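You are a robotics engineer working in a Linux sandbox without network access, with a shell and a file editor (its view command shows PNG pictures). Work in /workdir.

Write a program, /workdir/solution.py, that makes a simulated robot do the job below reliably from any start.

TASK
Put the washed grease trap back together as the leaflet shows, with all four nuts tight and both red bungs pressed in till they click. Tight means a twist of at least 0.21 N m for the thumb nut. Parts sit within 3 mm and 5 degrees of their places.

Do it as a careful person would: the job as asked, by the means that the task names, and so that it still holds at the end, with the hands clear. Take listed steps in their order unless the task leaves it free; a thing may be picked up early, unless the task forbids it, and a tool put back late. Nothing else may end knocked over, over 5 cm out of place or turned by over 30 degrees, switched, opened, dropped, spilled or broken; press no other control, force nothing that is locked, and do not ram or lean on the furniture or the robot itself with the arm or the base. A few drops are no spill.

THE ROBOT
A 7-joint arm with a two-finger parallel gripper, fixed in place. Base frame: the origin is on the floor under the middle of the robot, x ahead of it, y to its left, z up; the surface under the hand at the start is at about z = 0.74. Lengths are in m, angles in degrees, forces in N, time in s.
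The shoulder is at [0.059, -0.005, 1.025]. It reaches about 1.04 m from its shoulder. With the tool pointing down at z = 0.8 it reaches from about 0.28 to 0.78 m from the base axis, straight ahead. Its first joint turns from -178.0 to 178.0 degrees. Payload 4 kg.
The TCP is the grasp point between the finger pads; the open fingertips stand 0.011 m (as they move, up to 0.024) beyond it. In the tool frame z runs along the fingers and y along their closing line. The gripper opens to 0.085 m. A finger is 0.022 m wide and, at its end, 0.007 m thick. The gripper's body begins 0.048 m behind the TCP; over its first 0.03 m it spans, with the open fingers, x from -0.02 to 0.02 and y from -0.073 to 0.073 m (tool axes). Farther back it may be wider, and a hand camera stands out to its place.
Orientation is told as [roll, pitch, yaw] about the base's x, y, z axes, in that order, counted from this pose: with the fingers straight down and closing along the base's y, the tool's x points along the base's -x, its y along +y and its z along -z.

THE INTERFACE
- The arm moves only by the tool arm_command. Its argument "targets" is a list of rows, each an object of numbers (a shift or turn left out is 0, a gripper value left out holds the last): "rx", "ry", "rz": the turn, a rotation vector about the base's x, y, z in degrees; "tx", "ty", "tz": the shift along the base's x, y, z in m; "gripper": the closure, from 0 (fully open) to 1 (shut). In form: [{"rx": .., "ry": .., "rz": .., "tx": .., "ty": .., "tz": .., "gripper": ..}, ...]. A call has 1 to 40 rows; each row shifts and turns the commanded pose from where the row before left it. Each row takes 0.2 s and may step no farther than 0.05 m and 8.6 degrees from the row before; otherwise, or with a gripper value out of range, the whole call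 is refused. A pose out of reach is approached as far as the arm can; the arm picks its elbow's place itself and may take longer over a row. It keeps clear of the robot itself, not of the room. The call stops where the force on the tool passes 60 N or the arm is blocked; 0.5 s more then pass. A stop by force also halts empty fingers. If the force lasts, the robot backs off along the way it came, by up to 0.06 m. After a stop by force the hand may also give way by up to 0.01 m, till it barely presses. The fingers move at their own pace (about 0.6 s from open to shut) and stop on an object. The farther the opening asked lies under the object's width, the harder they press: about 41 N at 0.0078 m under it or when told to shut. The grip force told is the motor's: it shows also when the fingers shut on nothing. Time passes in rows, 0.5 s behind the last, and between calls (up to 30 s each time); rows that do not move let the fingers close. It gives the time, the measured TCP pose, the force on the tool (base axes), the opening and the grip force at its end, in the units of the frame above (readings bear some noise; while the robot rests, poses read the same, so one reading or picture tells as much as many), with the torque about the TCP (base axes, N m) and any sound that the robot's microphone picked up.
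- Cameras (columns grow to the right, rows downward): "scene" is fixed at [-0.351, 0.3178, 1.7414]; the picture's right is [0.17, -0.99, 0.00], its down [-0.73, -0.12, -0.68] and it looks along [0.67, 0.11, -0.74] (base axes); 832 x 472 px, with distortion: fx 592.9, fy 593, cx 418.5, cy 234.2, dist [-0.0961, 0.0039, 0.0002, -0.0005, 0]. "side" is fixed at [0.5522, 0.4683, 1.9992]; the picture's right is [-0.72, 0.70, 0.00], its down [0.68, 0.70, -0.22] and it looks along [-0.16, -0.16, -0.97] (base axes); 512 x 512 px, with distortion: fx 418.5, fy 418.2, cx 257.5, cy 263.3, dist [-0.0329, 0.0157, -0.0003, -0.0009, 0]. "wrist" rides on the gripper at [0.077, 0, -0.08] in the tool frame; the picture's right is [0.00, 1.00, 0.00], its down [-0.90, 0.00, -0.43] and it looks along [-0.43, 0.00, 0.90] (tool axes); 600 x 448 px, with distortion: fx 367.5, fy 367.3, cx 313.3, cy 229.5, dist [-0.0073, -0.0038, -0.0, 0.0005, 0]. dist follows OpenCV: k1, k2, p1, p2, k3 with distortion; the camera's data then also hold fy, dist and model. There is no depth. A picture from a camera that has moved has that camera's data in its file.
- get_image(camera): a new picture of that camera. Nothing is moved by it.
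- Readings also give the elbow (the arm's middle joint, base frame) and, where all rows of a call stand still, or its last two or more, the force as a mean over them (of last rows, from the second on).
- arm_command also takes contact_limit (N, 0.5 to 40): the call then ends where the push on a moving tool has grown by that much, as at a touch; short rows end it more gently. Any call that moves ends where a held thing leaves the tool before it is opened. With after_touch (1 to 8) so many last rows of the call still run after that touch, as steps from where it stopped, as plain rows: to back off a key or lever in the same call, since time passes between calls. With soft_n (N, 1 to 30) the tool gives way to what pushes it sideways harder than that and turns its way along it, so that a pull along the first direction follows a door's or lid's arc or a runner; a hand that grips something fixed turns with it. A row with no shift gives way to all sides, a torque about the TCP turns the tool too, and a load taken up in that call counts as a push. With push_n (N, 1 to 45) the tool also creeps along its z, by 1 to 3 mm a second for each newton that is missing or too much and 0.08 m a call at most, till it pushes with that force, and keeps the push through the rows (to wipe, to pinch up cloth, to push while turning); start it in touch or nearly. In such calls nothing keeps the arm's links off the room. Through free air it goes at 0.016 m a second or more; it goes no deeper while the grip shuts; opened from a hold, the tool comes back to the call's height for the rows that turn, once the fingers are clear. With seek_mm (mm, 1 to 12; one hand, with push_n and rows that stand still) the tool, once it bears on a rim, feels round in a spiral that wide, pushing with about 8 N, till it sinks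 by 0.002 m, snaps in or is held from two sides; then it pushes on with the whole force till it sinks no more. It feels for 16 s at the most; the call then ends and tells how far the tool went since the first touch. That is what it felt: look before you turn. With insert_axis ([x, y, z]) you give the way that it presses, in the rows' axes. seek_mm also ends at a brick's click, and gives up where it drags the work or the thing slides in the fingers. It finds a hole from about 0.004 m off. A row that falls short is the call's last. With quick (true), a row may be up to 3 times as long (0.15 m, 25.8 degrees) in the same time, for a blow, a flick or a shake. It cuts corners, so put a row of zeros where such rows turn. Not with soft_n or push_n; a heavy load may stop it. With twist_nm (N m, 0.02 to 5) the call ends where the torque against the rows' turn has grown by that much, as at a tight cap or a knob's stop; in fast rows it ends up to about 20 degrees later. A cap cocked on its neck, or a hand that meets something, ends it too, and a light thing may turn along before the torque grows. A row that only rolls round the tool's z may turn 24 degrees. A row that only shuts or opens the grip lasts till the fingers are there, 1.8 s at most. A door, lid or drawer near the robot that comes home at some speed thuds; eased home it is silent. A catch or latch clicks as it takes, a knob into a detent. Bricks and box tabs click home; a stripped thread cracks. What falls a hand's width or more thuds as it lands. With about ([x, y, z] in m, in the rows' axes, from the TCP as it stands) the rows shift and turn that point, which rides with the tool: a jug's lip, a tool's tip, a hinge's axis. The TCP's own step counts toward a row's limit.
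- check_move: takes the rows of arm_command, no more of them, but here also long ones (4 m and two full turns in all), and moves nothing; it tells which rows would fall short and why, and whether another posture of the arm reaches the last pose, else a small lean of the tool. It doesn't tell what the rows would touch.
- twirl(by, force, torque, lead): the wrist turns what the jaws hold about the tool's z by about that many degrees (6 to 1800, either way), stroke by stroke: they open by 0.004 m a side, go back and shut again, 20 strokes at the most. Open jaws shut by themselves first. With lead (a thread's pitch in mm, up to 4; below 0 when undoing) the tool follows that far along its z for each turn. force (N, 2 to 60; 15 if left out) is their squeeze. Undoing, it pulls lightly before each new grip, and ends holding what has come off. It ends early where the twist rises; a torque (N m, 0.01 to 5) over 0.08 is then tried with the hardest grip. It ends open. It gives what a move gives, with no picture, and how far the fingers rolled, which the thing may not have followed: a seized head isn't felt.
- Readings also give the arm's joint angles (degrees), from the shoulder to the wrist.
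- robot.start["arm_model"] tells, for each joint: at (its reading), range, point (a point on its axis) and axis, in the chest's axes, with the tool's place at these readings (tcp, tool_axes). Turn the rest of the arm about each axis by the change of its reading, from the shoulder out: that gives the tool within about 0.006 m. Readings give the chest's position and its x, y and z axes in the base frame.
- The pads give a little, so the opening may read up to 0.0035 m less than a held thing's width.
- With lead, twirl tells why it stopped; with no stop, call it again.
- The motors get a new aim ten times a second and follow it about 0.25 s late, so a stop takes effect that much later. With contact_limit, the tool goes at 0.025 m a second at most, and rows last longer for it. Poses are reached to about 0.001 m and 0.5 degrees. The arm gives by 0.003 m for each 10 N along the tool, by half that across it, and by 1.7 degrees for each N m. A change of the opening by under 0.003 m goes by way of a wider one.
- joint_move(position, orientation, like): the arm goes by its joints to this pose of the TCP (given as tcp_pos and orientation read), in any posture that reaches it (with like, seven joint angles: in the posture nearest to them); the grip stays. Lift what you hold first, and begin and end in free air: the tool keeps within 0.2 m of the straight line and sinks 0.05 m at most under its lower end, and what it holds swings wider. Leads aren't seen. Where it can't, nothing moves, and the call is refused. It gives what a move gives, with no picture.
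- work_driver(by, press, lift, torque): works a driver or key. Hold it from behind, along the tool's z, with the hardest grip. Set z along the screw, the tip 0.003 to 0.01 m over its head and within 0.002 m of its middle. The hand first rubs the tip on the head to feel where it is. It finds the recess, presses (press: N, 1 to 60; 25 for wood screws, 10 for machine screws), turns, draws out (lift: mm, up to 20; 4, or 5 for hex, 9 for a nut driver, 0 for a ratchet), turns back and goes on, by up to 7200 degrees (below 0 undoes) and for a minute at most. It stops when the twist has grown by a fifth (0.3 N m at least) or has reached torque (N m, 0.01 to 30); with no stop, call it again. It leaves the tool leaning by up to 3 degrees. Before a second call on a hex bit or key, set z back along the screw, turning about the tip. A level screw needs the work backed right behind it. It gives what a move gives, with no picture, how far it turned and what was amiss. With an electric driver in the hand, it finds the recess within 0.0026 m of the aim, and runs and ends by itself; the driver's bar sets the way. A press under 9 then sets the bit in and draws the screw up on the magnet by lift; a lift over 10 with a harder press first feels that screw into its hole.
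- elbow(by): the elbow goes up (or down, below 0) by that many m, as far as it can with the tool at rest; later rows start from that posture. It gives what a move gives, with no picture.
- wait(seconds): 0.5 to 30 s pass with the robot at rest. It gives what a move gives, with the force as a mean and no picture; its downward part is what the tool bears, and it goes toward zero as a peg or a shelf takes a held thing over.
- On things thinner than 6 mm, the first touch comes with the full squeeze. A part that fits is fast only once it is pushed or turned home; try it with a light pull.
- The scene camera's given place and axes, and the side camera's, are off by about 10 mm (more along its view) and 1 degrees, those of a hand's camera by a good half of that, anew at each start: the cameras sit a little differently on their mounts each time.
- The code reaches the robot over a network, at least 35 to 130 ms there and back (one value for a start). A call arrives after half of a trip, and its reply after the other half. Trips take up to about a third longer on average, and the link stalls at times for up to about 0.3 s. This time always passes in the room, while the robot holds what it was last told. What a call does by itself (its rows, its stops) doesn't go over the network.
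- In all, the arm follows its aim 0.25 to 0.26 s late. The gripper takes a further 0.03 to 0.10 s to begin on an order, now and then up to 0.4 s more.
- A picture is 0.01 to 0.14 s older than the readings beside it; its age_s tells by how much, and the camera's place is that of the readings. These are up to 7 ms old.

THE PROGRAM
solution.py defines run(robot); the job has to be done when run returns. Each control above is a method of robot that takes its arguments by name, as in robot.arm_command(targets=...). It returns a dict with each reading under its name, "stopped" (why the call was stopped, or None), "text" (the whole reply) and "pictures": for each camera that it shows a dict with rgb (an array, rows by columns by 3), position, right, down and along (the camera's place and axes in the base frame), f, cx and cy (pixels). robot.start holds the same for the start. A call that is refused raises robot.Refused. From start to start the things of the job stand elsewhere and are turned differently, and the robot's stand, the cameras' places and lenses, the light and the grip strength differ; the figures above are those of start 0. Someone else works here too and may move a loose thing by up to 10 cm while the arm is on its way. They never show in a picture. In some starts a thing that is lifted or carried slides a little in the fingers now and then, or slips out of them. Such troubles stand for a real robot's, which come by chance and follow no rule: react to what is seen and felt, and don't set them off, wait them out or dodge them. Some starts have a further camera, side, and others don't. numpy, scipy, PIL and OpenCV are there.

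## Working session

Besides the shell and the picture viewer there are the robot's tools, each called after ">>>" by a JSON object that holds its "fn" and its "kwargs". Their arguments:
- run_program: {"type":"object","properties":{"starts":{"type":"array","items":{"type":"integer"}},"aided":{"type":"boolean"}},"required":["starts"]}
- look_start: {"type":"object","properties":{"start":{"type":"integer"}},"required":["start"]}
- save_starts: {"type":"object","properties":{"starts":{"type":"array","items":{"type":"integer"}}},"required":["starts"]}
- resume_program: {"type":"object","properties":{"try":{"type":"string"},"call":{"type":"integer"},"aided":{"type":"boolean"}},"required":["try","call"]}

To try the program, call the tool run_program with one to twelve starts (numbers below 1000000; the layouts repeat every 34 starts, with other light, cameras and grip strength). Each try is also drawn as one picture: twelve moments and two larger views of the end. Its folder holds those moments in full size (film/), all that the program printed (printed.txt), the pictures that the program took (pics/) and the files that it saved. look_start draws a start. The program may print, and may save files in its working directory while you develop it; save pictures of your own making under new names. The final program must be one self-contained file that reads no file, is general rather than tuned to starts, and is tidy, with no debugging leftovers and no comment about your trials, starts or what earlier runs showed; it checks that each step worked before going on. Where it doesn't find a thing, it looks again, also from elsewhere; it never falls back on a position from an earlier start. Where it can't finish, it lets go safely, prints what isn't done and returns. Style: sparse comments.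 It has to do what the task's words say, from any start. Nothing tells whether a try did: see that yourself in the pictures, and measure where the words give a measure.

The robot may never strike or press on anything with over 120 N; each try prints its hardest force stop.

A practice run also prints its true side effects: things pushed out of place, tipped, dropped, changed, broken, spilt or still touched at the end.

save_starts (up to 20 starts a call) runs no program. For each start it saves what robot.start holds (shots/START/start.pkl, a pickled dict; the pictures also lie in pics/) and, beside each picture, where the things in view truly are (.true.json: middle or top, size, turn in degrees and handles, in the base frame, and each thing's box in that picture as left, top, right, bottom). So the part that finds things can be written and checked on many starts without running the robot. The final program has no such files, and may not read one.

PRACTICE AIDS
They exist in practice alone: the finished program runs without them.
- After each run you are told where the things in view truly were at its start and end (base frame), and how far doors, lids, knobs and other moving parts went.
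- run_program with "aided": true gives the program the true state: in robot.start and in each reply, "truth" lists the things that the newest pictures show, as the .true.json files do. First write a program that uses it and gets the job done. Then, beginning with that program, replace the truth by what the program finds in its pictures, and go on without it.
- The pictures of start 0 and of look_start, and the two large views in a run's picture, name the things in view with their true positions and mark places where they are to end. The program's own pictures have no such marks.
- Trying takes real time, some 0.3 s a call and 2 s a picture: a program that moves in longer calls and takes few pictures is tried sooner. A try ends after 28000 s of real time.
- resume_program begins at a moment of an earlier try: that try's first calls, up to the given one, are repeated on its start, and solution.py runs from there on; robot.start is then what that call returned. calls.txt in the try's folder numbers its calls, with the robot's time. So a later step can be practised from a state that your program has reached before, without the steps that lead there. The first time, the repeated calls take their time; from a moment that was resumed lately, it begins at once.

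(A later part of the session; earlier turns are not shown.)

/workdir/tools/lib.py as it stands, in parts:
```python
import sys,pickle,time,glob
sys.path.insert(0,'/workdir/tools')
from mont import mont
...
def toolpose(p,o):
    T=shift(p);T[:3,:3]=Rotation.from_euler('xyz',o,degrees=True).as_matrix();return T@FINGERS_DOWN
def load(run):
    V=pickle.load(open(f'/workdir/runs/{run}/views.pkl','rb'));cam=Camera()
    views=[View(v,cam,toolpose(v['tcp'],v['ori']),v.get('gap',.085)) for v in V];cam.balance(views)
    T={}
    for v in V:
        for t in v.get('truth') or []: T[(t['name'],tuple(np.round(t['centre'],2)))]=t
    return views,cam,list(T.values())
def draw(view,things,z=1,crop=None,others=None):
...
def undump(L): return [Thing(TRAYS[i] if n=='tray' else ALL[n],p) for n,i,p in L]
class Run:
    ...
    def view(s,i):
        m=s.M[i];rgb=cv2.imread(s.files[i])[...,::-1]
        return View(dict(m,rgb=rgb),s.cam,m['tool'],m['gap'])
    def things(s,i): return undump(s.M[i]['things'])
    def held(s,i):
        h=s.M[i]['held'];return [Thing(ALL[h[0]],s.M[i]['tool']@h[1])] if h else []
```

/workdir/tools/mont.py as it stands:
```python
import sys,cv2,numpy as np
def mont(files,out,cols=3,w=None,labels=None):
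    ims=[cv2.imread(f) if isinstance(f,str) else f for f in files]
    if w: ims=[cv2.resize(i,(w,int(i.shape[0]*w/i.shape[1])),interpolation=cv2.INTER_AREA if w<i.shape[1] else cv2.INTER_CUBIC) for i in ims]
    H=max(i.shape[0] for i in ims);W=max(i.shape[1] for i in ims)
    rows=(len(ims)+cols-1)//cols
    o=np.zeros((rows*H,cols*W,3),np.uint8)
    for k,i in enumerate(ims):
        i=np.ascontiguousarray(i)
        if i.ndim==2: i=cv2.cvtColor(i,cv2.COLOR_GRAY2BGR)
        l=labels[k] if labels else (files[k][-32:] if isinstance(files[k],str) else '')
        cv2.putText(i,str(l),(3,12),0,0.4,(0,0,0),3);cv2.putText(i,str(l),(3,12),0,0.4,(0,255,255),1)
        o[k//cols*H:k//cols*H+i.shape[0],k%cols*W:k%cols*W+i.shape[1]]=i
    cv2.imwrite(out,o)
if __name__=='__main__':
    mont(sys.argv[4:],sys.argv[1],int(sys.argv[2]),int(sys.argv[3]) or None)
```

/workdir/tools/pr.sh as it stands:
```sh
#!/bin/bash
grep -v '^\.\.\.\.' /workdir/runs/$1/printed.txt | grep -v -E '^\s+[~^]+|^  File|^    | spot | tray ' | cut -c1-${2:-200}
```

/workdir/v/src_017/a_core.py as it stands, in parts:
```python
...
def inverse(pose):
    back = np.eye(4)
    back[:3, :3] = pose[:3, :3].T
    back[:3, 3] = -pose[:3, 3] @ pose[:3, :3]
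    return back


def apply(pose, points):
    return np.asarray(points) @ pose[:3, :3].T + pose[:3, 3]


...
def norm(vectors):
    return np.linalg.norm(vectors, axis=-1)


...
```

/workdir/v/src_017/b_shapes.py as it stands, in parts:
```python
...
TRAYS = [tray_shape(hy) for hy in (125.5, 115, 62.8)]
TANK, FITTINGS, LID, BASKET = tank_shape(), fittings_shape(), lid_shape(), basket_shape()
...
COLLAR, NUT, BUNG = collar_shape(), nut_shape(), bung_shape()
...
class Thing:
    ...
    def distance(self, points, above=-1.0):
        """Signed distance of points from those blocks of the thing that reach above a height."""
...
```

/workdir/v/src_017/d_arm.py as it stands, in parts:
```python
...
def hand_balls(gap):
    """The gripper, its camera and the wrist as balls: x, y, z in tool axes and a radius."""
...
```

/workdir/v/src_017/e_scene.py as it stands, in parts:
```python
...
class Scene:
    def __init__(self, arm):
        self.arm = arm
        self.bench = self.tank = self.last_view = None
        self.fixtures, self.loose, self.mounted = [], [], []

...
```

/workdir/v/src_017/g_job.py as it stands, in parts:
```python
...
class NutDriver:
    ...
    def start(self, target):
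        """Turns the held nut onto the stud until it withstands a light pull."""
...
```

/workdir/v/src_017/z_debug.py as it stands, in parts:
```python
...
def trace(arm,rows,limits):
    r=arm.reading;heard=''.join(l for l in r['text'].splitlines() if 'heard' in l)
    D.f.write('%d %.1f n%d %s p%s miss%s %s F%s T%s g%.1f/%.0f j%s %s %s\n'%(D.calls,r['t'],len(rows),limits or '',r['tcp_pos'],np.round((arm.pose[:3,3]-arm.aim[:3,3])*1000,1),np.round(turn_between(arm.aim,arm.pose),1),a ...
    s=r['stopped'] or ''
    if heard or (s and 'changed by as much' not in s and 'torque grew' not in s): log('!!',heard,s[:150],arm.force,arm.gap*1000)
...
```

```bash
cd /workdir && t(){ awk -v a=$2 -v b=$3 '$1>=a&&$1<=b' runs/017_start$1/trace.txt | sed -E "s/'contact_limit'/c/; s/ +/ /g; s/stopped in row/ROW/" | cut -c1-${4:-215}; }; tools/pr.sh 017_start0 | grep -E 'chosen|grip|again' | sed -n '21,42p'; t 0 239 243; t 0 250 252; echo 5; t 5 317 321; echo 24;  tools/pr.sh 017_start24 | grep -E 'chosen' | tail -8; t 24 248 250; t 24 262 264;  t 24 316 316; echo 29; tools/pr.sh 017_start29 | grep -E 'chosen' | tail -8; t 29 266 268; t 29 277 281;t 29 291 291
```

```text
237 v70 418s chosen 15 [8 0.001 0.000 0.000] 35.5 True [0.44 0.289 0.741]
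243 v72 436s find again collar
247 v74 442s chosen 14.8 [8 0.001 0.000 0.000] 35.5 True [0.44 0.29 0.74]
253 v76 456s find again collar
257 v78 461s chosen 14.7 [8 0.001 0.000 0.000] 35.5 True [0.44 0.289 0.74]
263 v80 475s find again collar
267 v82 481s chosen 14.5 [8 0.001 0.000 0.000] 35.5 True [0.44 0.289 0.741]
273 v84 494s find again collar
277 v86 500s chosen 14.4 [8 0.001 0.000 0.000] 35.5 True [0.44 0.289 0.741]
283 v88 514s find again collar
287 v90 519s chosen 14.5 [8 0.001 0.000 0.000] 35.5 True [0.44 0.289 0.741]
293 v92 533s find again collar
297 v94 538s chosen 14.5 [8 0.001 0.000 0.000] 35.5 True [0.44 0.289 0.741]
306 v98 552s grip 18.1 [2.72 -0.000 28.7] 34 <err -0.5 -0.3 -0.2 t1>
317 v100 570s chosen 18.2 [0.000 0.001 0.007 0.000] 35.5 True [0.463 0.206 0.74]
326 v104 585s grip 17.7 [6.2 0.000 25.7] 28 <err -0.1 0.2 -0.2 t0>
335 v106 604s chosen 6.93 [0.000 0.002 0.000 0.000] 45.5 True [0.198 0.351 0.741]
343 v110 615s grip 28 [-0.376 -0.000 25.7] 36 <err 0.1 -0.3 -0.2 t1>
415 v115 797s chosen 9.38 [0.000 0.002 0.000 0.000] 45.5 True [0.434 0.096 0.744]
424 v119 811s grip 27.8 [-0.268 0.000 25.2] 36 <err -0.5 0.5 -0.2 t1>
498 v123 995s chosen 10.2 [8 0.002 0.000 0.000] 45.5 True [0.27 0.173 0.741]
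507 v127 1008s grip 27.6 [0.591 0.000 27] 38 <far>
240 431.9 n4 {c: 4} p[0.4389, 0.2883, 0.7969] miss[-0.2 0.3 0.1] [-0.1 -0.1 -0.1] F[-0.31 -0.42 0.07] T[0.0, 0.0, -0.03] g35.8/0 j[ 80 70 86 110 -80 79 -97] 
242 434.4 n4 {c: 4} p[0.4399, 0.2884, 0.77] miss[0.9 0.5 3.2] [ 0. -0.5 -0. ] F[0.35 0.51 3.52] T[0.03, -0.05, 0.04] g35.8/0 j[ 80 72 84 110 -84 77 -95] ROW 4: the force on the tool changed by as much as was asked; 
243 436.2 n6 p[0.4391, 0.2887, 0.8392] miss[ 0.1 0.8 -0.8] [ 0.1 -0.4 -0. ] F[ 0.07 -0.3 0.24] T[-0.03, -0.02, 0.0] g35.8/0 j[ 82 66 90 108 -75 81 -99] 
250 451.6 n4 {c: 4} p[0.4388, 0.2878, 0.7968] miss[-0.3 -0.1 -0. ] [-0.1 -0.2 -0. ] F[-0.05 0.13 -0.04] T[-0.01, -0.03, -0.03] g35.6/0 j[ 80 68 84 109 -79 77 -92] 
252 453.9 n3 {c: 4} p[0.4398, 0.2888, 0.7697] miss[0.7 0.9 2.9] [ 0.1 -0.5 0. ] F[-0.4 0.24 3.28] T[0.03, -0.01, 0.01] g35.6/0 j[ 79 71 82 110 -83 76 -90] ROW 3: the force on the tool changed by as much as was asked
5
317 534.2 n3 {c: 4} p[0.2546, 0.4318, 0.7739] miss[ 1.2 0.4 -0.2] [ 0.3 -0.1 0.2] F[-0.3 0.2 -0.04] T[-0.02, -0.03, 0.01] g22.7/0 j[105 48 36 108 -5 28 -80] 
319 535.6 n3 {c: 4} p[0.2536, 0.4325, 0.7748] miss[0.3 0.9 0.7] [-0.1 0.2 0.2] F[ 0.08 -0.04 0.27] T[-0.01, -0.01, -0.01] g22.7/0 j[104 48 36 107 -5 28 -80] 
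320 536.6 n1 p[0.2535, 0.4324, 0.7747] miss[0. 0.4 0.2] [-0.1 0.2 0.2] F[ 0.21 -0.05 0.06] T[0.0, 0.0, 0.0] g0.0/27 j[104 48 36 107 -5 28 -80] 
321 537.6 n1 p[0.2535, 0.4324, 0.7747] miss[0. 0.4 0.2] [-0.1 0.2 0.2] F[-0.01 0.24 0.34] T[0.01, -0.01, 0.0] g24.8/0 j[104 48 36 107 -5 28 -80] 
24
224 v67 394s chosen 13.2 [16 0.001 0.000 0.000] 35.5 True [0.268 0.157 0.741]
245 v73 435s chosen 31.6 [-8 0.001 -0.007 0.000] 35.5 True [0.256 0.383 0.744]
255 v77 458s chosen 34.8 [32 0.004 -0.007 0.000] 35.5 True [0.256 0.383 0.745]
269 v82 488s chosen 35.3 [-24 0.004 -0.007 0.000] 24.5 True [0.151 0.349 0.745]
283 v87 518s chosen 41.8 [32 0.004 -0.007 0.000] 35.5 True [0.255 0.387 0.744]
297 v92 548s chosen 40.6 [-24 0.004 -0.007 0.000] 35.5 True [0.256 0.387 0.744]
311 v97 582s chosen 17.4 [-16 0.004 0.000 0.000] 35.5 True [0.201 0.403 0.745]
321 v101 600s chosen 19.4 [-24 0.004 0.000 0.000] 35.5 True [0.201 0.403 0.743]
248 449.9 n3 {c: 4} p[0.2533, 0.3807, 0.8023] miss[0.1 0.6 1.3] [ 0. -0.1 -0.1] F[-0.36 0.17 -0.05] T[0.05, 0.01, -0.01] g35.5/0 j[ 57 40 -7 101 3 48 160] 
250 451.9 n4 {c: 4} p[0.2543, 0.3804, 0.7843] miss[ 1. 0.2 13.3] [ 0.1 -0.3 -0.2] F[-0.4 -0.2 1.2] T[0.02, -0.07, 0.01] g35.5/0 j[ 57 42 -7 102 4 45 160] ROW 2: the force on the tool changed by as much as was asked;
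262 477.5 n3 {c: 4} p[0.247, 0.3774, 0.7749] miss[-0.6 1.2 0.8] [-0.1 0.2 -0.1] F[-0.05 0.15 -0.08] T[-0.02, 0.02, 0.04] g35.3/0 j[ 50 46 -37 137 120 50 29] 
263 478.7 n1 p[0.2465, 0.3772, 0.7773] miss[-0.8 0.4 2.8] [ 0.2 -0.1 0.2] F[-1.3 -1.34 5.18] T[-0.02, 0.01, -0.01] g0.0/24 j[ 50 46 -37 138 120 50 29] 
264 480.1 n1 p[0.2464, 0.3772, 0.7776] miss[-0.9 0.4 3.1] [ 0. -0. 0.] F[-0.03 0. 0.3 ] T[0.0, 0.02, 0.01] g36.3/0 j[ 50 46 -37 138 120 50 29] 
316 593.4 n4 {c: 4} p[0.1994, 0.4051, 0.7791] miss[-0.5 0.6 5.1] [-0.3 -0. -0.1] F[-0.1 0.1 1.2] T[-0.01, -0.01, 0.01] g35.8/0 j[ 88 43 11 102 10 44 -127] ROW 3: the force on the tool changed by as much as was asked
29
240 v71 430s chosen 27.7 [24 0.004 0.000 0.000] 24.5 True [0.494 -0.088 0.744]
259 v78 464s chosen 33.2 [24 0.004 0.007 0.000] 24.5 True [0.485 0.11 0.745]
273 v83 488s chosen 47.7 [24 0.004 0.007 0.000] 35.5 True [0.49 0.116 0.745]
286 v88 509s chosen 40.6 [24 0.004 0.007 0.000] 24.5 True [0.494 0.105 0.744]
296 v92 527s chosen 40.3 [24 0.004 0.007 0.000] 24.5 True [0.494 0.105 0.745]
306 v96 543s chosen 40.3 [24 0.004 0.007 0.000] 24.5 True [0.494 0.105 0.744]
316 v100 559s chosen 40.1 [24 0.004 0.007 0.000] 24.5 True [0.494 0.105 0.745]
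326 v104 576s chosen 40.4 [24 0.004 0.007 0.000] 24.5 True [0.494 0.105 0.745]
266 478.6 n3 {c: 4} p[0.4833, 0.1072, 0.7733] miss[-0.3 0.6 -0.6] [ 0.2 -0. -0.1] F[ 0.08 0.12 -0.07] T[0.01, -0.02, -0.03] g22.4/0 j[20 51 -6 88 20 63 22] 
267 479.8 n1 p[0.4828, 0.1062, 0.7738] miss[-0.6 -0.7 0.2] [-0.4 -0.1 -0.1] F[ 0. -1. 0.51] T[-0.02, 0.0, -0.02] g0.2/21 j[20 51 -6 88 21 63 22] 
268 481.2 n1 p[0.4827, 0.1066, 0.7736] miss[-0.7 -0.3 0. ] [-0.1 -0.1 -0.1] F[-0.15 -0.48 0.17] T[0.0, -0.01, -0.02] g24.7/0 j[20 51 -6 88 20 63 22] 
278 499.3 n4 {c: 4} p[0.4853, 0.1179, 0.7736] miss[-0.4 0.2 -0.3] [-0.1 0. 0.1] F[ 0.4 -0.04 -0.21] T[0.03, 0.0, -0.01] g35.3/0 j[ 8 52 0 84 -12 66 -21] 
280 501.0 n1 p[0.4863, 0.1178, 0.7755] miss[0.8 0. 1.8] [-0. -0.1 0.6] F[0.28 0.42 1.77] T[0.03, 0.04, 0.27] g4.9/29 j[ 8 52 0 84 -12 66 -20] heard: thud 
281 502.6 n1 p[0.4863, 0.1174, 0.7755] miss[ 0.8 -0.4 1.8] [ 0. -0. 0.5] F[-0.3 0.14 -0.09] T[0.03, 0.02, -0.02] g36.2/0 j[ 8 52 0 84 -12 66 -20] heard: thud 
291 520.2 n3 {c: 4} p[0.4903, 0.1021, 0.7797] miss[ 0. -0.6 5.8] [ 0. -0. -0.] F[ 0.3 -0.6 2.1] T[0.02, 0.03, 0.0] g24.3/0 j[14 53 -6 80 10 71 7] ROW 2: the force on the tool changed by as much as was asked; the com
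```

```bash
cd /workdir && cat > tools/show.py <<'E'
import sys;sys.path.insert(0,'/workdir/tools')
from lib import *
import os
ims=[];R={}
for a in sys.argv[2:]:
    r,i=a.split(':');R.setdefault(r,None);R[r]=R[r] or Run(r.replace('_','_start'));r=R[r]
    for i in i.split(','):
        raw=i.endswith('r');i=int(i.rstrip('r'))
        im=cv2.imread(r.files[i]) if raw else draw(r.view(i),r.things(i)+r.held(i))
        cv2.putText(im,a.split(':')[0]+' v%d'%i,(5,18),0,.6,(0,255,255),2);ims.append(im)
c=int(sys.argv[1]);ims+=[ims[0]*0]*(-len(ims)%c)
if os.path.exists('v/a.png'): os.remove('v/a.png')
cv2.imwrite('v/a.png',np.vstack([np.hstack(ims[k:k+c]) for k in range(0,len(ims),c)]))
E
python3 tools/show.py 3 017_0:72 017_5:89 017_24:75,80,99 017_29:81,86,90 017_11:25
```

```text
(no output)
```

View /workdir/v/a.png

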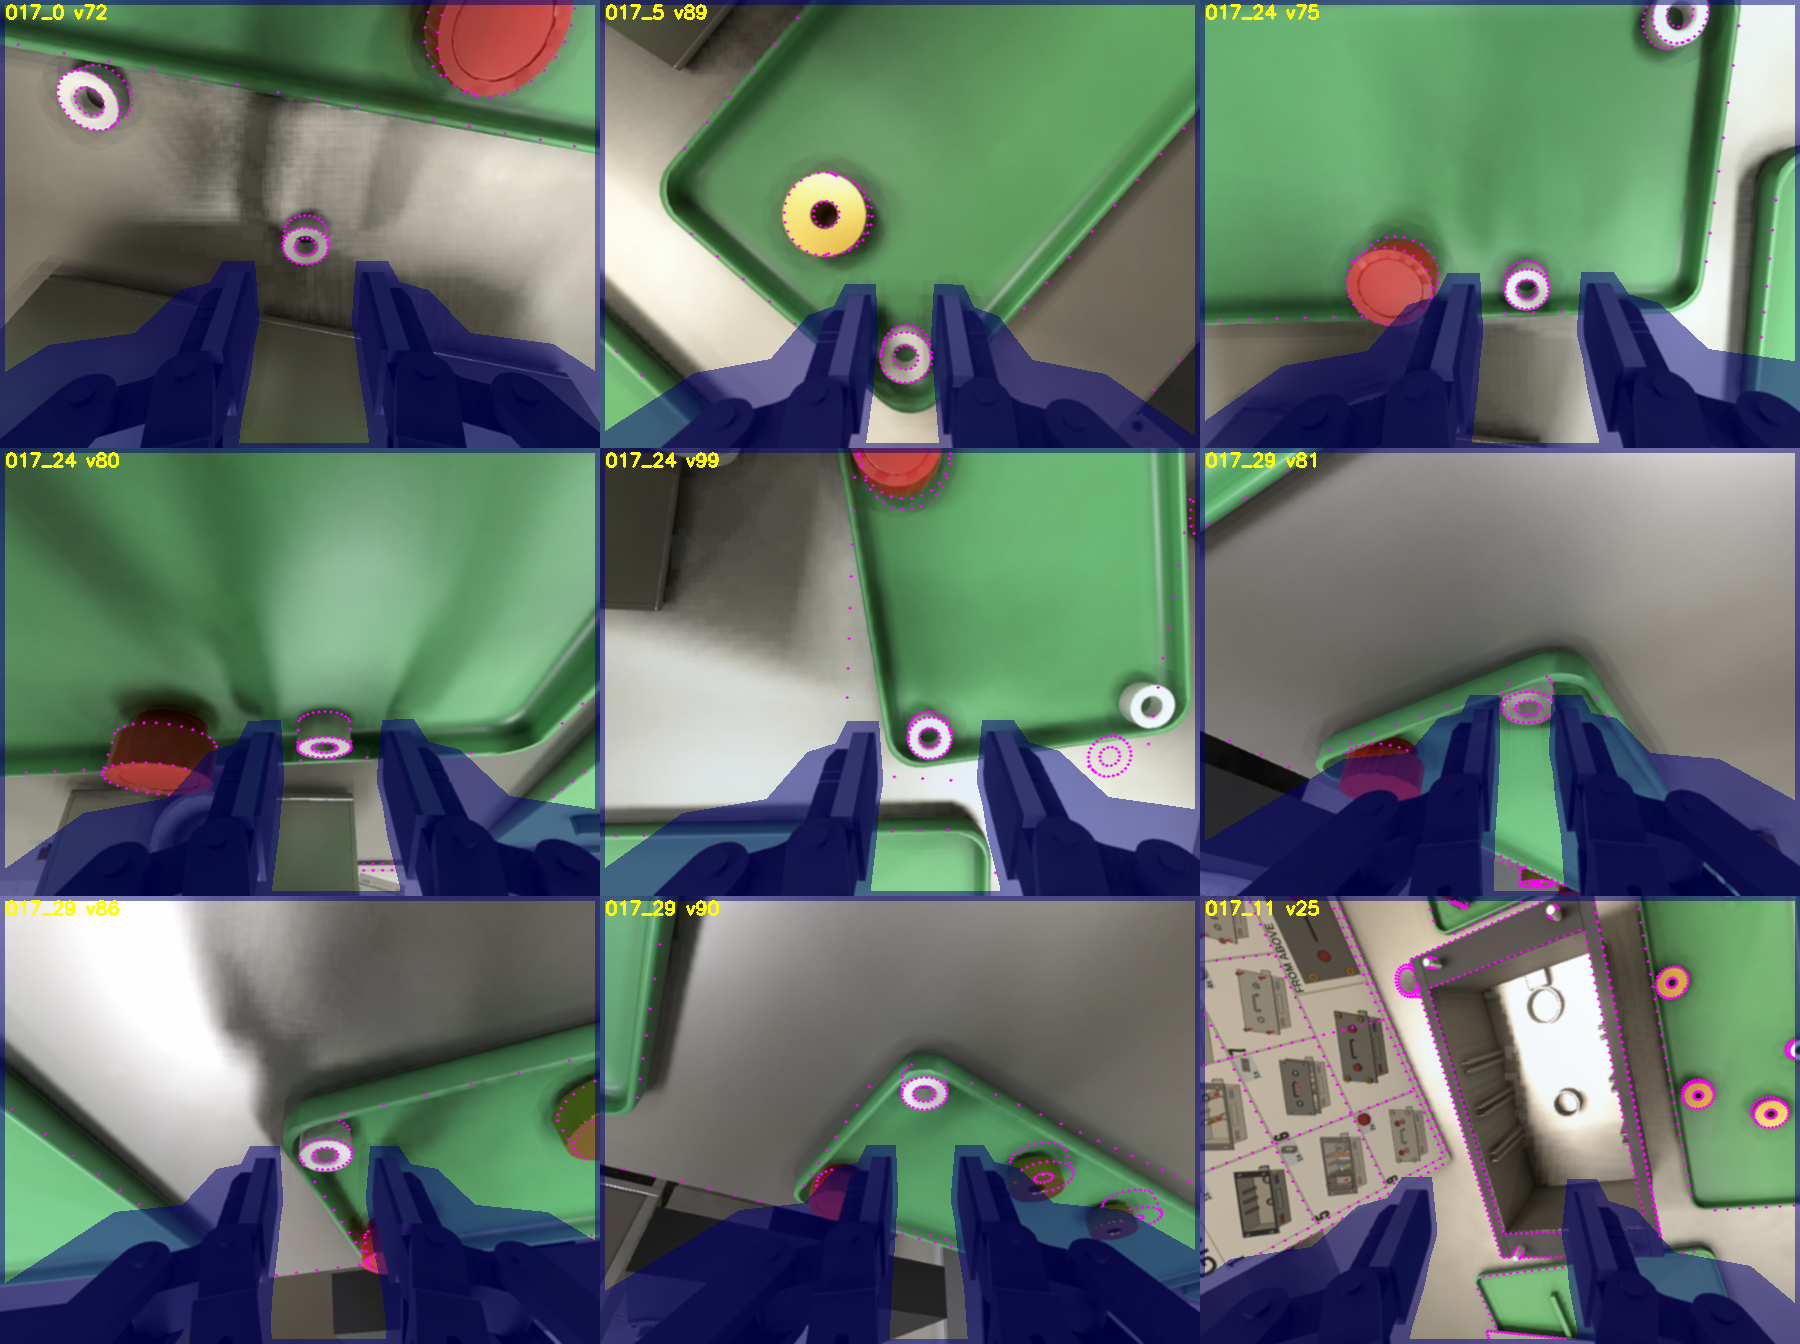

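```bash
cd /workdir && cat > tools/t.sh <<'E'
#!/bin/bash
awk -v a=$2 -v b=$3 '$1>=a&&$1<=b' /workdir/runs/${1/_/_start}/trace.txt | sed -E "s/'contact_limit'/c/; s/ +/ /g; s/stopped in row/ROW/; s/: the force on the tool changed.*/ touch/; s/, /,/g" | cut -c1-${4:-215}
E
chmod +x tools/t.sh; tools/t.sh 017_11 46 52 260; echo; tools/t.sh 017_8 33 44;  tools/pr.sh 017_start8 | grep 'in hand'; echo; tools/t.sh 017_22 845 856; tools/pr.sh 017_start22 | grep -E '^(84|85). '; tools/pr.sh 017_start13 | grep -E -B3 -A6 'find again nut'; tools/pr.sh 017_start3 | grep -E -B3 -A3 'find again';  grep -A3 'find again nut' runs/017_start0/printed.txt; grep '^48[ :]' runs/017_start11/calls.txt | cut -c1-300
```

```text
46 81.2 n24 p[0.2564,-0.3944,1.0766] miss[395.1 329.4 40.8] [ 6.2 -28.4 -57.5] F[0.6 0.1 0.4] T[0.0,-0.01,0.02] g85.2/0 j[-175 -22 -89 99 -27 61 -62] 
48 89.6 n26 p[0.2564,-0.3943,1.0765] miss[-24.9 238. 213.3] [-13.1 -19.4 -87. ] F[ 0.4 -0.5 0.1] T[-0.01,0.01,0.0] g50.5/0 j[-175 -22 -89 99 -27 61 -62] 
50 90.5 n14 {c: 4} p[0.2563,-0.3944,1.0765] miss[-24.8 237.5 243. ] [-13.1 -19.4 -87. ] F[-0.2 -0.3 -0.5] T[0.0,-0.02,-0.01] g50.5/0 j[-175 -22 -89 99 -27 61 -62] 
52 91.4 n15 {c: 4} p[0.257,-0.3955,1.0755] miss[-24.1 236.4 272. ] [-13. -19.4 -86.6] F[ 0.1 -0.5 -0.3] T[0.01,0.03,0.01] g50.2/0 j[-176 -22 -90 99 -26 60 -63] 

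33 77.8 n24 p[0.6798,-0.1236,0.9316] miss[-0.1 0.3 -1.3] [-0.1 0.1 -0.4] F[ 0.34 0.09 -0.56] T[0.02,0.03,0.0] g31.7/42 j[-19 52 -22 49 17 82 80] 
35 79.3 n3 {c: 4} p[0.6799,-0.1235,0.9232] miss[-0. 0.4 -0.7] [-0.1 0.1 0.1] F[-0.09 -0.06 -0.28] T[-0.01,-0.02,0.04] g31.7/42 j[-19 52 -22 50 17 80 80] 
36 83.6 n4 {c: 4} p[0.6797,-0.1248,0.8354] miss[-0.2 -0.9 -0.5] [-0.1 0.1 0.1] F[-0.3 -0.7 0.8] T[-0.01,0.02,0.0] g31.7/42 j[-21 57 -22 58 20 69 78] 
37 84.8 n3 {c: 4} p[0.6797,-0.1248,0.8318] miss[-0.2 -0.9 -0.1] [-0.1 0.1 0.1] F[-0.1 0. -0.07] T[0.0,-0.04,0.0] g31.7/42 j[-21 57 -22 58 20 68 78] 
38 85.9 n3 {c: 4} p[0.6805,-0.1242,0.8328] miss[ 0.6 -0.3 0.9] [-0.1 0.1 0.1] F[-0.15 0.23 0.22] T[-0.02,-0.02,0.0] g30.8/41 j[-20 57 -22 58 20 69 78] 
39 87.1 n3 {c: 4} p[0.6802,-0.124,0.8327] miss[ 0.3 -0.1 0.8] [-0.2 -0.1 0.1] F[ 0.17 -0.25 1.62] T[0.02,0.03,0.0] g30.8/42 j[-20 57 -22 58 20 68 77] 
40 88.5 n3 {c: 4} p[0.6798,-0.1236,0.8324] miss[-0.1 0.3 0.5] [-0.3 -0.2 -0. ] F[ 1.19 -1.2 1.68] T[-0.01,-0.1,0.03] g30.8/42 j[-20 57 -22 59 20 68 77] 
41 89.6 n2 {c: 4} p[0.6798,-0.1237,0.832] miss[-0.1 0.2 24.1] [-0.3 -0.2 0.1] F[ 1. -0.9 0.2] T[-0.02,-0.12,0.01] g30.8/42 j[-20 57 -22 59 20 68 77] ROW 1 touch
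43 91.4 n5 p[0.6797,-0.1201,0.8331] miss[-0.7 1.7 -2.2] [ 0.4 -0.3 0. ] F[ 1.16 0.89 -5.9 ] T[0.25,-0.08,-0.03] g30.8/42 j[-14 57 -18 58 25 70 72] 
44 92.6 n3 {c: 4} p[0.6802,-0.1207,0.8378] miss[-0.2 1.1 3.5] [ 0.4 -0.1 -0. ] F[-1.57 3.15 -1.15] T[0.25,0.06,0.01] g30.8/42 j[-14 57 -18 57 25 71 72] 
34 v15 78s in hand [0.237 -0.091 0.041] 0.095 0.804 0.804 <err 0.6 -0.0 0.2 t0>
42 v16 90s in hand [1.67 7.3 1.36] 8.64 0.082 0.24 <err -0.2 -3.2 18.6 t8>

845 1569.3 n26 p[0.5058,0.5801,0.9275] miss[0.8 1.3 1. ] [ 0.1 0. -0.2] F[0.01 0.17 0.04] T[0.05,0.02,0.0] g31.6/26 j[ 57 53 16 47 -16 65 12] 
847 1572.1 n4 {c: 4} p[0.5236,0.6087,0.9049] miss[-0.6 0.5 -0.6] [ 0.1 0. -0.2] F[ 0.22 0.36 -0.14] T[0.01,0.0,0.01] g31.6/27 j[ 56 61 15 35 -16 70 10] 
848 1573.4 n3 {c: 4} p[0.5248,0.6089,0.9047] miss[ 0.6 0.7 -0.8] [0.1 0. 0.3] F[ 0.03 0.33 -0.08] T[-0.01,0.02,0.0] g31.6/27 j[ 56 61 15 35 -16 70 11] 
849 1574.6 n3 {c: 4} p[0.5241,0.6082,0.9066] miss[-0.1 -0. 1.1] [0.1 0. 0.3] F[ 0.12 0.14 -0.26] T[0.05,0.02,0.0] g31.6/27 j[ 56 61 15 35 -16 70 11] 
850 1575.9 n2 {c: 4} p[0.5243,0.6076,0.9008] miss[ 0.1 -0.6 8.3] [ 0.1 -0.1 0.2] F[0.7 0.3 0. ] T[0.0,0.02,-0.05] g31.6/26 j[ 56 61 15 36 -16 69 11] ROW 2 touch
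851 1577.2 n2 {c: 20} p[0.5243,0.6085,0.8992] miss[0.1 0.3 9.7] [ 0.4 -0.3 0.2] F[-1.6 -1.7 9.4] T[-0.02,-0.01,-0.05] g31.6/27 j[ 56 60 15 37 -16 68 11] 
852 1578.6 n1 p[0.5243,0.6085,0.8991] miss[0.1 0.3 9.6] [ 0.4 -0.3 0.2] F[ 0.02 0.02 -0.06] T[0.01,-0.01,0.0] g36.5/0 j[ 56 60 15 37 -16 68 11] 
853 1580.1 n4 p[0.525,0.6068,0.9206] miss[ 0.8 -1.4 1.1] [0.2 0.1 0.3] F[ 0.27 -0.28 -0.01] T[0.0,-0.01,0.0] g36.5/0 j[ 56 60 15 33 -16 72 11] 
854 1581.3 n1 p[0.5249,0.6069,0.9207] miss[ 0.3 -0.6 0.6] [0.1 0.1 0.2] F[ 0.26 -0.11 -0.14] T[-0.04,0.01,-0.03] g0.0/22 j[ 56 60 15 33 -16 72 11] 
855 1582.7 n3 {c: 4} p[0.5278,0.6136,0.9162] miss[-0. -0.3 0.4] [0.1 0.1 0.2] F[0.15 0.09 0.18] T[0.0,0.0,0.02] g0.0/22 j[ 55 62 15 30 -16 73 10] 
856 1584.6 n2 {c: 25} p[0.5276,0.6123,0.9034] miss[-0.2 -1.6 13.6] [ 0.3 -0.2 0.2] F[-5.6 -6.9 14.7] T[-0.22,0.1,0.03] g0.0/17 j[ 56 62 15 33 -16 70 11] heard: snap 
840 v120 1559s refine bung [0.035 -0.000 0.000] 0.000 0.62 <?>
843 v121 1562s grip 31.6 [-6.47 0.000 36.2] 20 <?>
846 v122 1569s in hand [0.115 -0.136 0.010] 0.119 0.682 0.682 <?>
846 v122 1569s track [0.22 -0.416] 0.602 0.72 0.665
846 v122 1569s mark [0.222 -0.067 0.000] 0.596
851 v122 1577s bung  3.73
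856 v122 1585s !! heard: snap  [-5.6 -6.9 14.7] 0.000
856 v122 1585s pressed heard: snap [-0.248 -1.57 -2.35]
858 v123 1586s track [0.356 -0.127] 0.576 0.801 0.762
858 v123 1586s CHECK bung [0.139 -0.181 0.070] 0.000 0.775 <?>
858 v123 1586s ===== bung
858 v123 1586s chosen 3.13 [0.000 0.009 0.000 0.000] 49.3 True [0.203 0.311 0.74]
542 v104 939s chosen 14.9 [0.000 0.002 0.000 0.000] 45.5 True [0.33 0.358 0.744]
544 v105 948s refine nut [0.563 1.18 -0.23] 0.000 0.745 <err 0.4 0.8 0.6 t0>
546 v106 950s refine nut [-0.119 0.094 0.000] 0.000 0.685 <err 0.2 0.9 0.6 t0>
548 v106 954s find again nut
552 v108 959s chosen 16.6 [8 0.009 0.000 0.000] 45.5 True [0.33 0.358 0.745]
554 v109 964s refine nut [0.283 0.471 -1.04] 0.000 0.834 <err 0.2 0.6 0.6 t0>
556 v110 966s refine nut [0.075 0.056 0.000] 0.000 0.817 <err 0.3 0.7 0.6 t0>
558 v111 968s refine nut [0.085 -0.022 0.000] 0.000 0.785 <err 0.4 0.7 0.6 t0>
561 v112 971s grip 28.3 [3.61 0.000 33.8] 41 <err 0.4 -0.4 -0.4 t0>
564 v113 976s in hand [0.068 -0.065 0.049] 0.101 0.786 0.786 <err 0.4 0.4 0.0 t0>
173 v50 288s ===== basket
173 v50 288s chosen 0.863 [0.000 0.080 0.000 0.000] 23.8 True [0.569 0.053 0.745]
175 v51 293s refine basket [1.29 0.209 -0.295] 0.000 0.036 <far>
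176 v51 295s find again basket
180 v53 299s chosen 0.875 [0.000 0.080 0.000 0.000] 23.8 True [0.534 0.11 0.745]
182 v54 301s refine basket [-0.776 0.291 -0.625] 0.000 0.842 <err -0.8 0.0 0.5 t0>
184 v55 304s refine basket [-0.034 0.028 0.000] 0.000 0.831 <err -0.8 0.0 0.5 t0>
510 v127 1013s find again nut
514 v129 1018s spot nut [0.298 0.154 0.738] 0.774
514 v129 1018s EXC Traceback (most recent call last):
  File "solution.py", line 1835, in run
48 89.6 s arm_command
```

```bash
cd /workdir && for c in 262 272 282 292 302 304 305; do tools/t.sh 017_0 $c $c; done; tools/t.sh 017_13 547 547; tools/pr.sh 017_start0 | grep -E '^(239|241|299|301|303) '; grep -E '^(23|27|25|4.) .*spot' runs/017_start11/printed.txt | tail -22 | cut -c1-70 | paste - -; python3 tools/show.py 3 017_0:72r,97r,127,128,129 017_13:106 017_8:16r 017_18:115,116
```

```text
262 473.4 n4 {c: 4} p[0.4413,0.2878,0.77] miss[2.1 0.2 3.2] [ 0.2 -0.7 0.1] F[-1.2 0.3 1.4] T[0.02,0.0,-0.01] g35.1/0 j[ 79 70 81 110 -83 75 -90] ROW 3 touch
272 492.5 n3 {c: 4} p[0.4398,0.2876,0.7701] miss[ 0.4 -0.4 3.3] [ 0.2 -0.3 0.2] F[-1.2 -0.6 1.3] T[0.09,-0.08,0.0] g35.9/0 j[ 79 69 80 110 -82 74 -90] ROW 2 touch
282 511.7 n4 {c: 4} p[0.4401,0.2879,0.7699] miss[1. 0.1 3.1] [ 0.2 -0.4 -0.1] F[-0.8 -0.19 4. ] T[0.04,-0.05,0.01] g35.6/0 j[ 78 69 79 110 -82 73 -90] ROW 4 touch
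292 530.9 n4 {c: 4} p[0.4405,0.2879,0.7701] miss[1.4 0.1 3.3] [ 0. -0.4 -0.1] F[-1.5 0. 1.5] T[0.08,-0.15,0.0] g35.8/0 j[ 78 68 79 110 -81 72 -91] ROW 3 touch
302 549.8 n3 {c: 4} p[0.4402,0.2874,0.7695] miss[ 1. -0.3 2.7] [ 0.3 -0.3 -0.1] F[0.37 0.22 3.5 ] T[0.05,-0.04,-0.03] g35.3/0 j[ 78 67 77 110 -80 70 -91] 
304 551.1 n3 {c: 4} p[0.4405,0.2876,0.7691] miss[ 1.3 -0.2 2.3] [ 0.4 -0.5 -0.1] F[0.36 0.27 5.42] T[0.11,-0.16,0.0] g35.3/0 j[ 78 67 77 110 -81 70 -90] 
305 552.2 n1 p[0.4406,0.2874,0.7691] miss[ 0.7 -0.3 1.1] [ 0.1 -0.5 -0.2] F[-0.41 -0.36 5.65] T[0.16,-0.24,-0.01] g18.1/41 j[ 78 67 77 110 -81 70 -91] 
547 951.9 n3 {c: 4} p[0.3304,0.3598,0.7764] miss[0.2 0.9 6.9] [-0.1 -0.2 -0. ] F[-0.4 -1. 0.4] T[0.05,-0.01,-0.03] g45.5/0 j[ 20 55 -55 104 57 54 123] ROW 1 touch
239 v71 430s refine collar [0.507 0.306 -0.305] 0.000 0.739 <err 0.2 0.6 0.8 t0>
241 v72 432s refine collar [-0.085 -0.12 0.000] 0.000 0.691 <err 0.1 0.4 0.8 t0>
299 v95 545s refine collar [0.395 0.025 -0.608] 0.000 0.794 <err 0.0 0.3 0.8 t0>
301 v96 547s refine collar [0.119 0.128 0.000] 0.000 0.704 <err 0.1 0.4 0.8 t0>
303 v97 550s refine collar [0.069 0.032 0.000] 0.000 0.697 <err 0.2 0.4 0.8 t0>
23 v10 42s spot basket [0.015 -0.56 0.744] 0.792	23 v10 42s spot orange baffle [0.142 -0.684 0.745] 0.751
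23 v10 42s spot blue baffle [0.076 -0.618 0.745] 0.746	23 v10 42s spot black baffle [0.109 -0.651 0.745] 0.714
23 v10 42s spot bell [-0.079 -0.541 0.745] 0.715	23 v10 42s spot cartridge [-0.095 -0.727 0.74] 0.818
23 v10 42s spot standpipe [0.281 -0.632 0.74] 0.759	23 v10 42s spot bung [0.072 -0.306 0.741] 0.828
23 v10 42s spot bung [0.031 -0.35 0.742] 0.663	23 v10 42s spot nut [0.211 -0.25 0.744] 0.906
23 v10 42s spot nut [0.232 -0.313 0.745] 0.898	23 v10 42s spot nut [0.157 -0.398 0.745] 0.89
23 v10 42s spot nut [0.315 -0.42 0.746] 0.366	23 v10 42s spot collar [0.068 -0.403 0.745] 0.865
23 v10 42s spot collar [0.152 -0.268 0.745] 0.858	23 v10 42s spot collar [0.128 -0.235 0.741] 0.82
23 v10 42s spot collar [0.234 -0.133 0.74] 0.793	25 v11 58s spot nut [0.315 -0.42 0.747] 0.368
27 v12 60s spot nut [0.315 -0.42 0.747] 0.368	41 v19 74s spot nut [0.316 -0.42 0.746] 0.39
43 v20 76s spot nut [0.316 -0.42 0.746] 0.394	45 v21 79s spot nut [0.317 -0.42 0.746] 0.398
```

View /workdir/v/a.png

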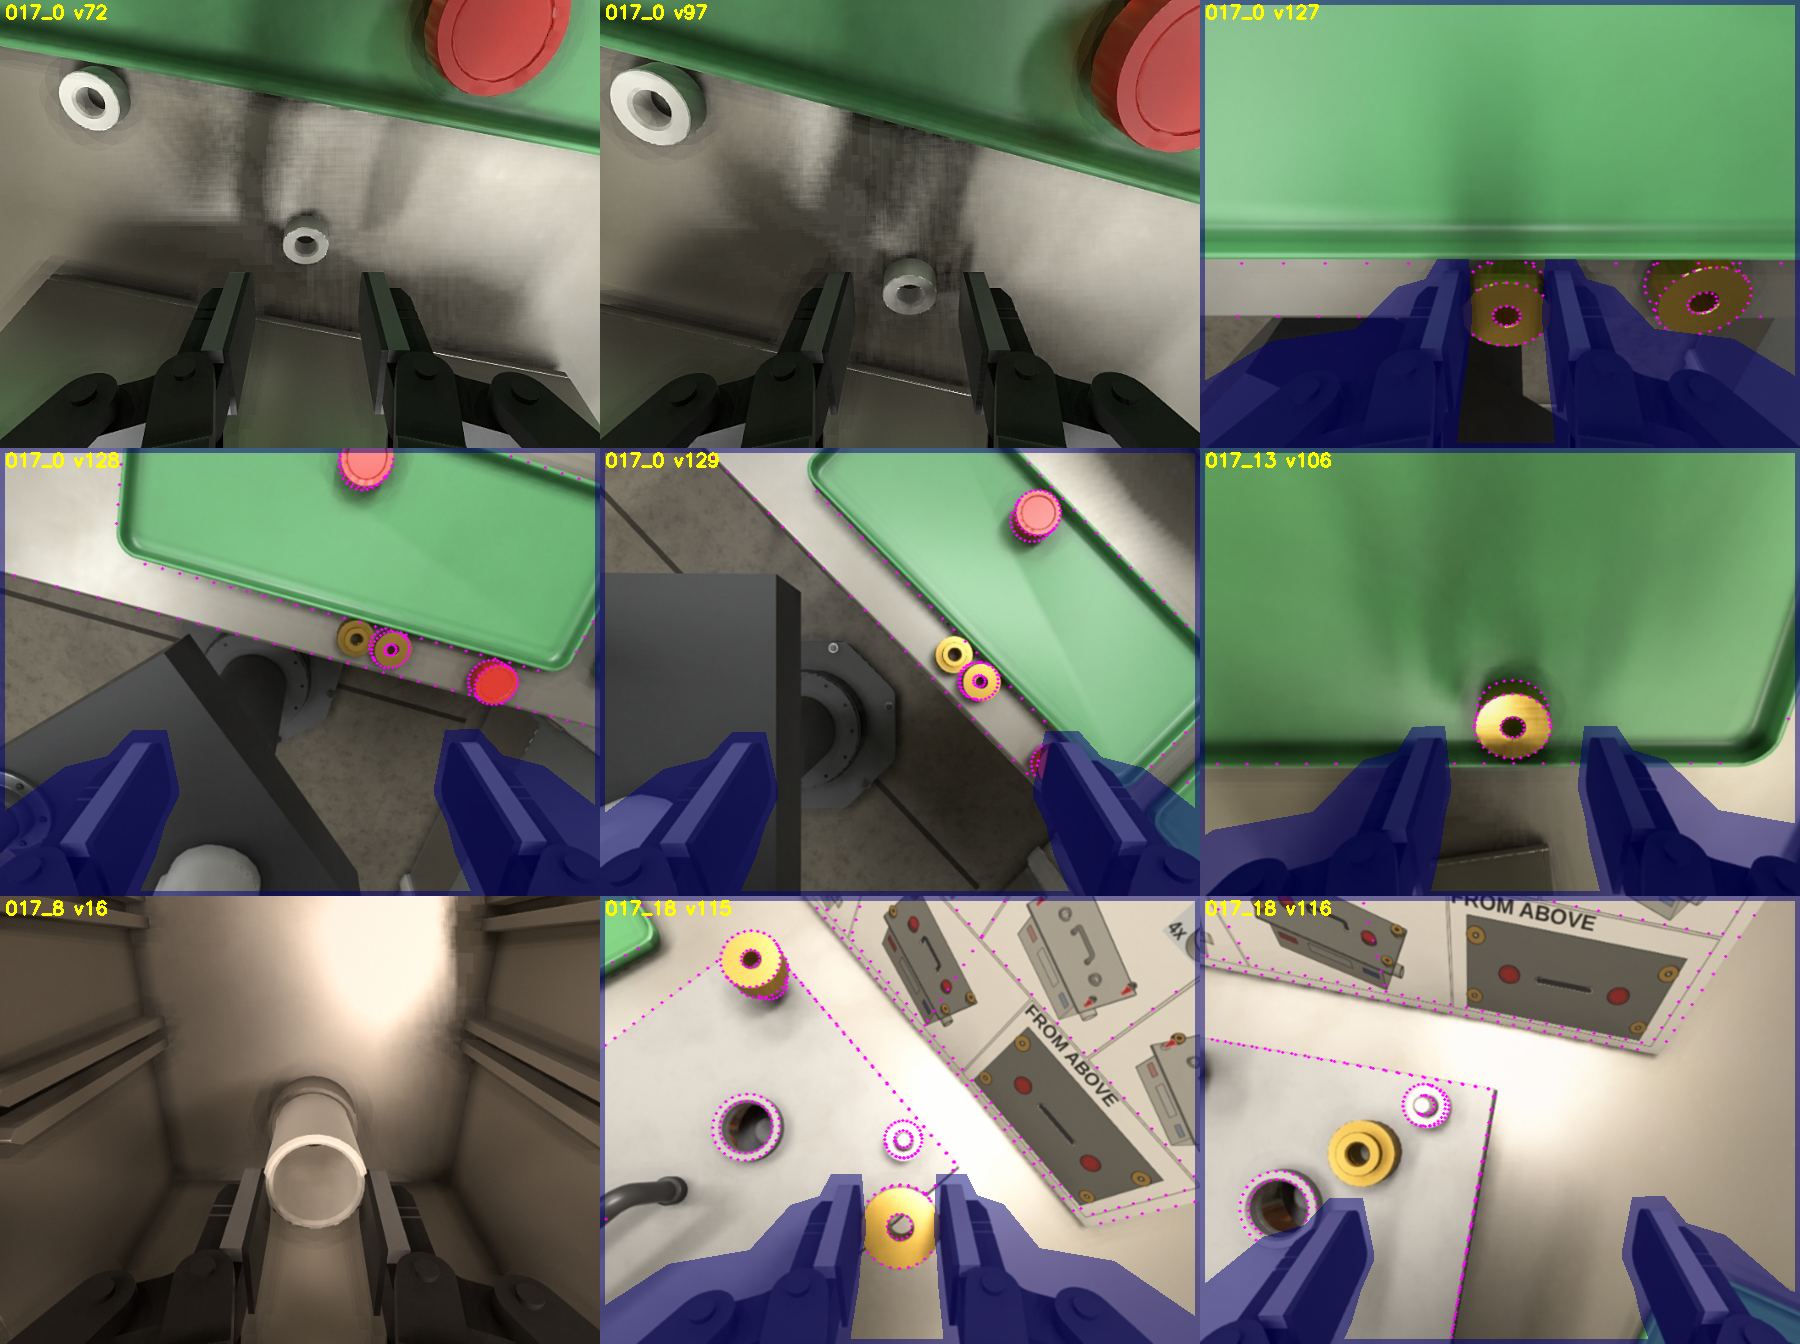

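```bash
cd /workdir && cat > /tmp/a.py <<'E'
import sys;sys.path.insert(0,'/workdir/tools')
from lib import *
np.set_printoptions(precision=1)
for run,i,call in (('017_start0',97,304),('017_start13',106,547)):
    r=Run(run);h=[h for h in r.L['hist'] if h[0]==call][0];T=toolpose(h[2],h[3])
    for t in r.things(i):
        b=hand_balls(h[4]);d=t.distance(apply(T,b[:,:3]))-b[:,3]
        if d.min()<.025: print(t.shape.name,'%.1f'%(d.min()*1000),b[d.argmin()]*1000)
        if t.shape is LID:
            p=apply(inverse(T)@t.pose,t.shape.edges[:,:3])*1000;print('  lid edge in tool',p[norm(p[:,:2]).argmin()])
    print()
print([k for k in pickle.load(open('shots/0/start.pkl','rb'))])
for s in (13,22,18,5,24,29,8,0,3,11):
    r=Run(f'017_start{s}');sn=r.L['snaps'][0];fx=undump(sn['fixtures']);out=[]
    for t in undump(sn['loose']):
        if t.shape in (COLLAR,NUT,BUNG):
            for tr in fx:
                if tr.shape in TRAYS:
                    q=(tr.shape.solids[0,3:5]-np.abs(apply(inverse(tr.pose),t.place)[:2]))*1000
                    if -25<q.min()<25: out.append('%s%d,%d'%(t.shape.name[0],*q))
    print(s,[TRAYS.index(t.shape) for t in fx if t.shape in TRAYS],*out)
E
python3 /tmp/a.py; ls runs/017_start0/film | head -20
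```

```text
tank 8.0 [-10. -58. -76.  13.]
bench 4.7 [ 7.5 21.4 19.5  4. ]
collar 7.1 [ 0.  21.4 19.5  4. ]
black baffle 24.6 [-18.4 -18.4 -78.   14. ]
basket 22.0 [-10. -58. -76.  13.]
lid 10.0 [-10. -58. -76.  13.]
  lid edge in tool [-49.  -16.1 -84.7]

tank 12.9 [-26.   0. -78.  14.]
bench 14.2 [ 7.5 26.5 18.1  4. ]
tray 6.4 [-7.5 26.5 18.1  4. ]
nut 7.8 [  0.  -26.5  18.1   4. ]
lid 13.1 [-26.   0. -78.  14.]
  lid edge in tool [-51.4  10.1 -83.7]
collar 20.0 [-26.   0. -78.  14.]

['stopped', 'text', 't', 'tcp_pos', 'orientation', 'wrist_force', 'torque', 'finger_gap', 'grip_force', 'joint angles', 'elbow', 'chest position', 'chest axes', 'pictures', 'arm_model']
13 [0, 1, 2] b123,-18 b128,-13 n34,-23 n105,22
22 [0, 1, 2] b98,-20 b53,19 n40,-18
18 [0, 1, 2] b123,17 n93,21
5 [1, 2, 2, 2] n129,24 c16,19 c65,16
24 [1, 0, 2] b122,18 n115,-21 c71,11 c19,16
29 [0, 1, 2] b6,-20 b20,30 n95,-13 c14,23 c127,14 c156,-8
8 [1, 0, 2] b19,31 c102,23
0 [0, 1, 2] b51,-17 n144,-19 n136,-13 c-2,-23 c66,24 c83,-13
3 [0, 1, 2] b69,-16 n137,-17 c14,49 c14,-23 c21,-24
11 [1, 0, 2] b101,-16 b41,-15 n133,23 n94,17 c157,13 c2,-22
00_0s.png
01_45s.png
02_90s.png
03_136s.png
04_176s.png
05_255s.png
06_317s.png
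07_454s.png
08_564s.png
09_774s.png
10_912s.png
11_1018s.png
```

```bash
cd /workdir && rm -f v/a.png; python3 -c "
import cv2,glob
for f in glob.glob('runs/017_start0/film/07*')+['runs/017_start0/film.png']: print(f,cv2.imread(f).shape)"; cp runs/017_start0/film.png v/a.png
```

```text
runs/017_start0/film/07_454s.png (400, 640, 3)
runs/017_start0/film.png (1000, 1280, 3)
```

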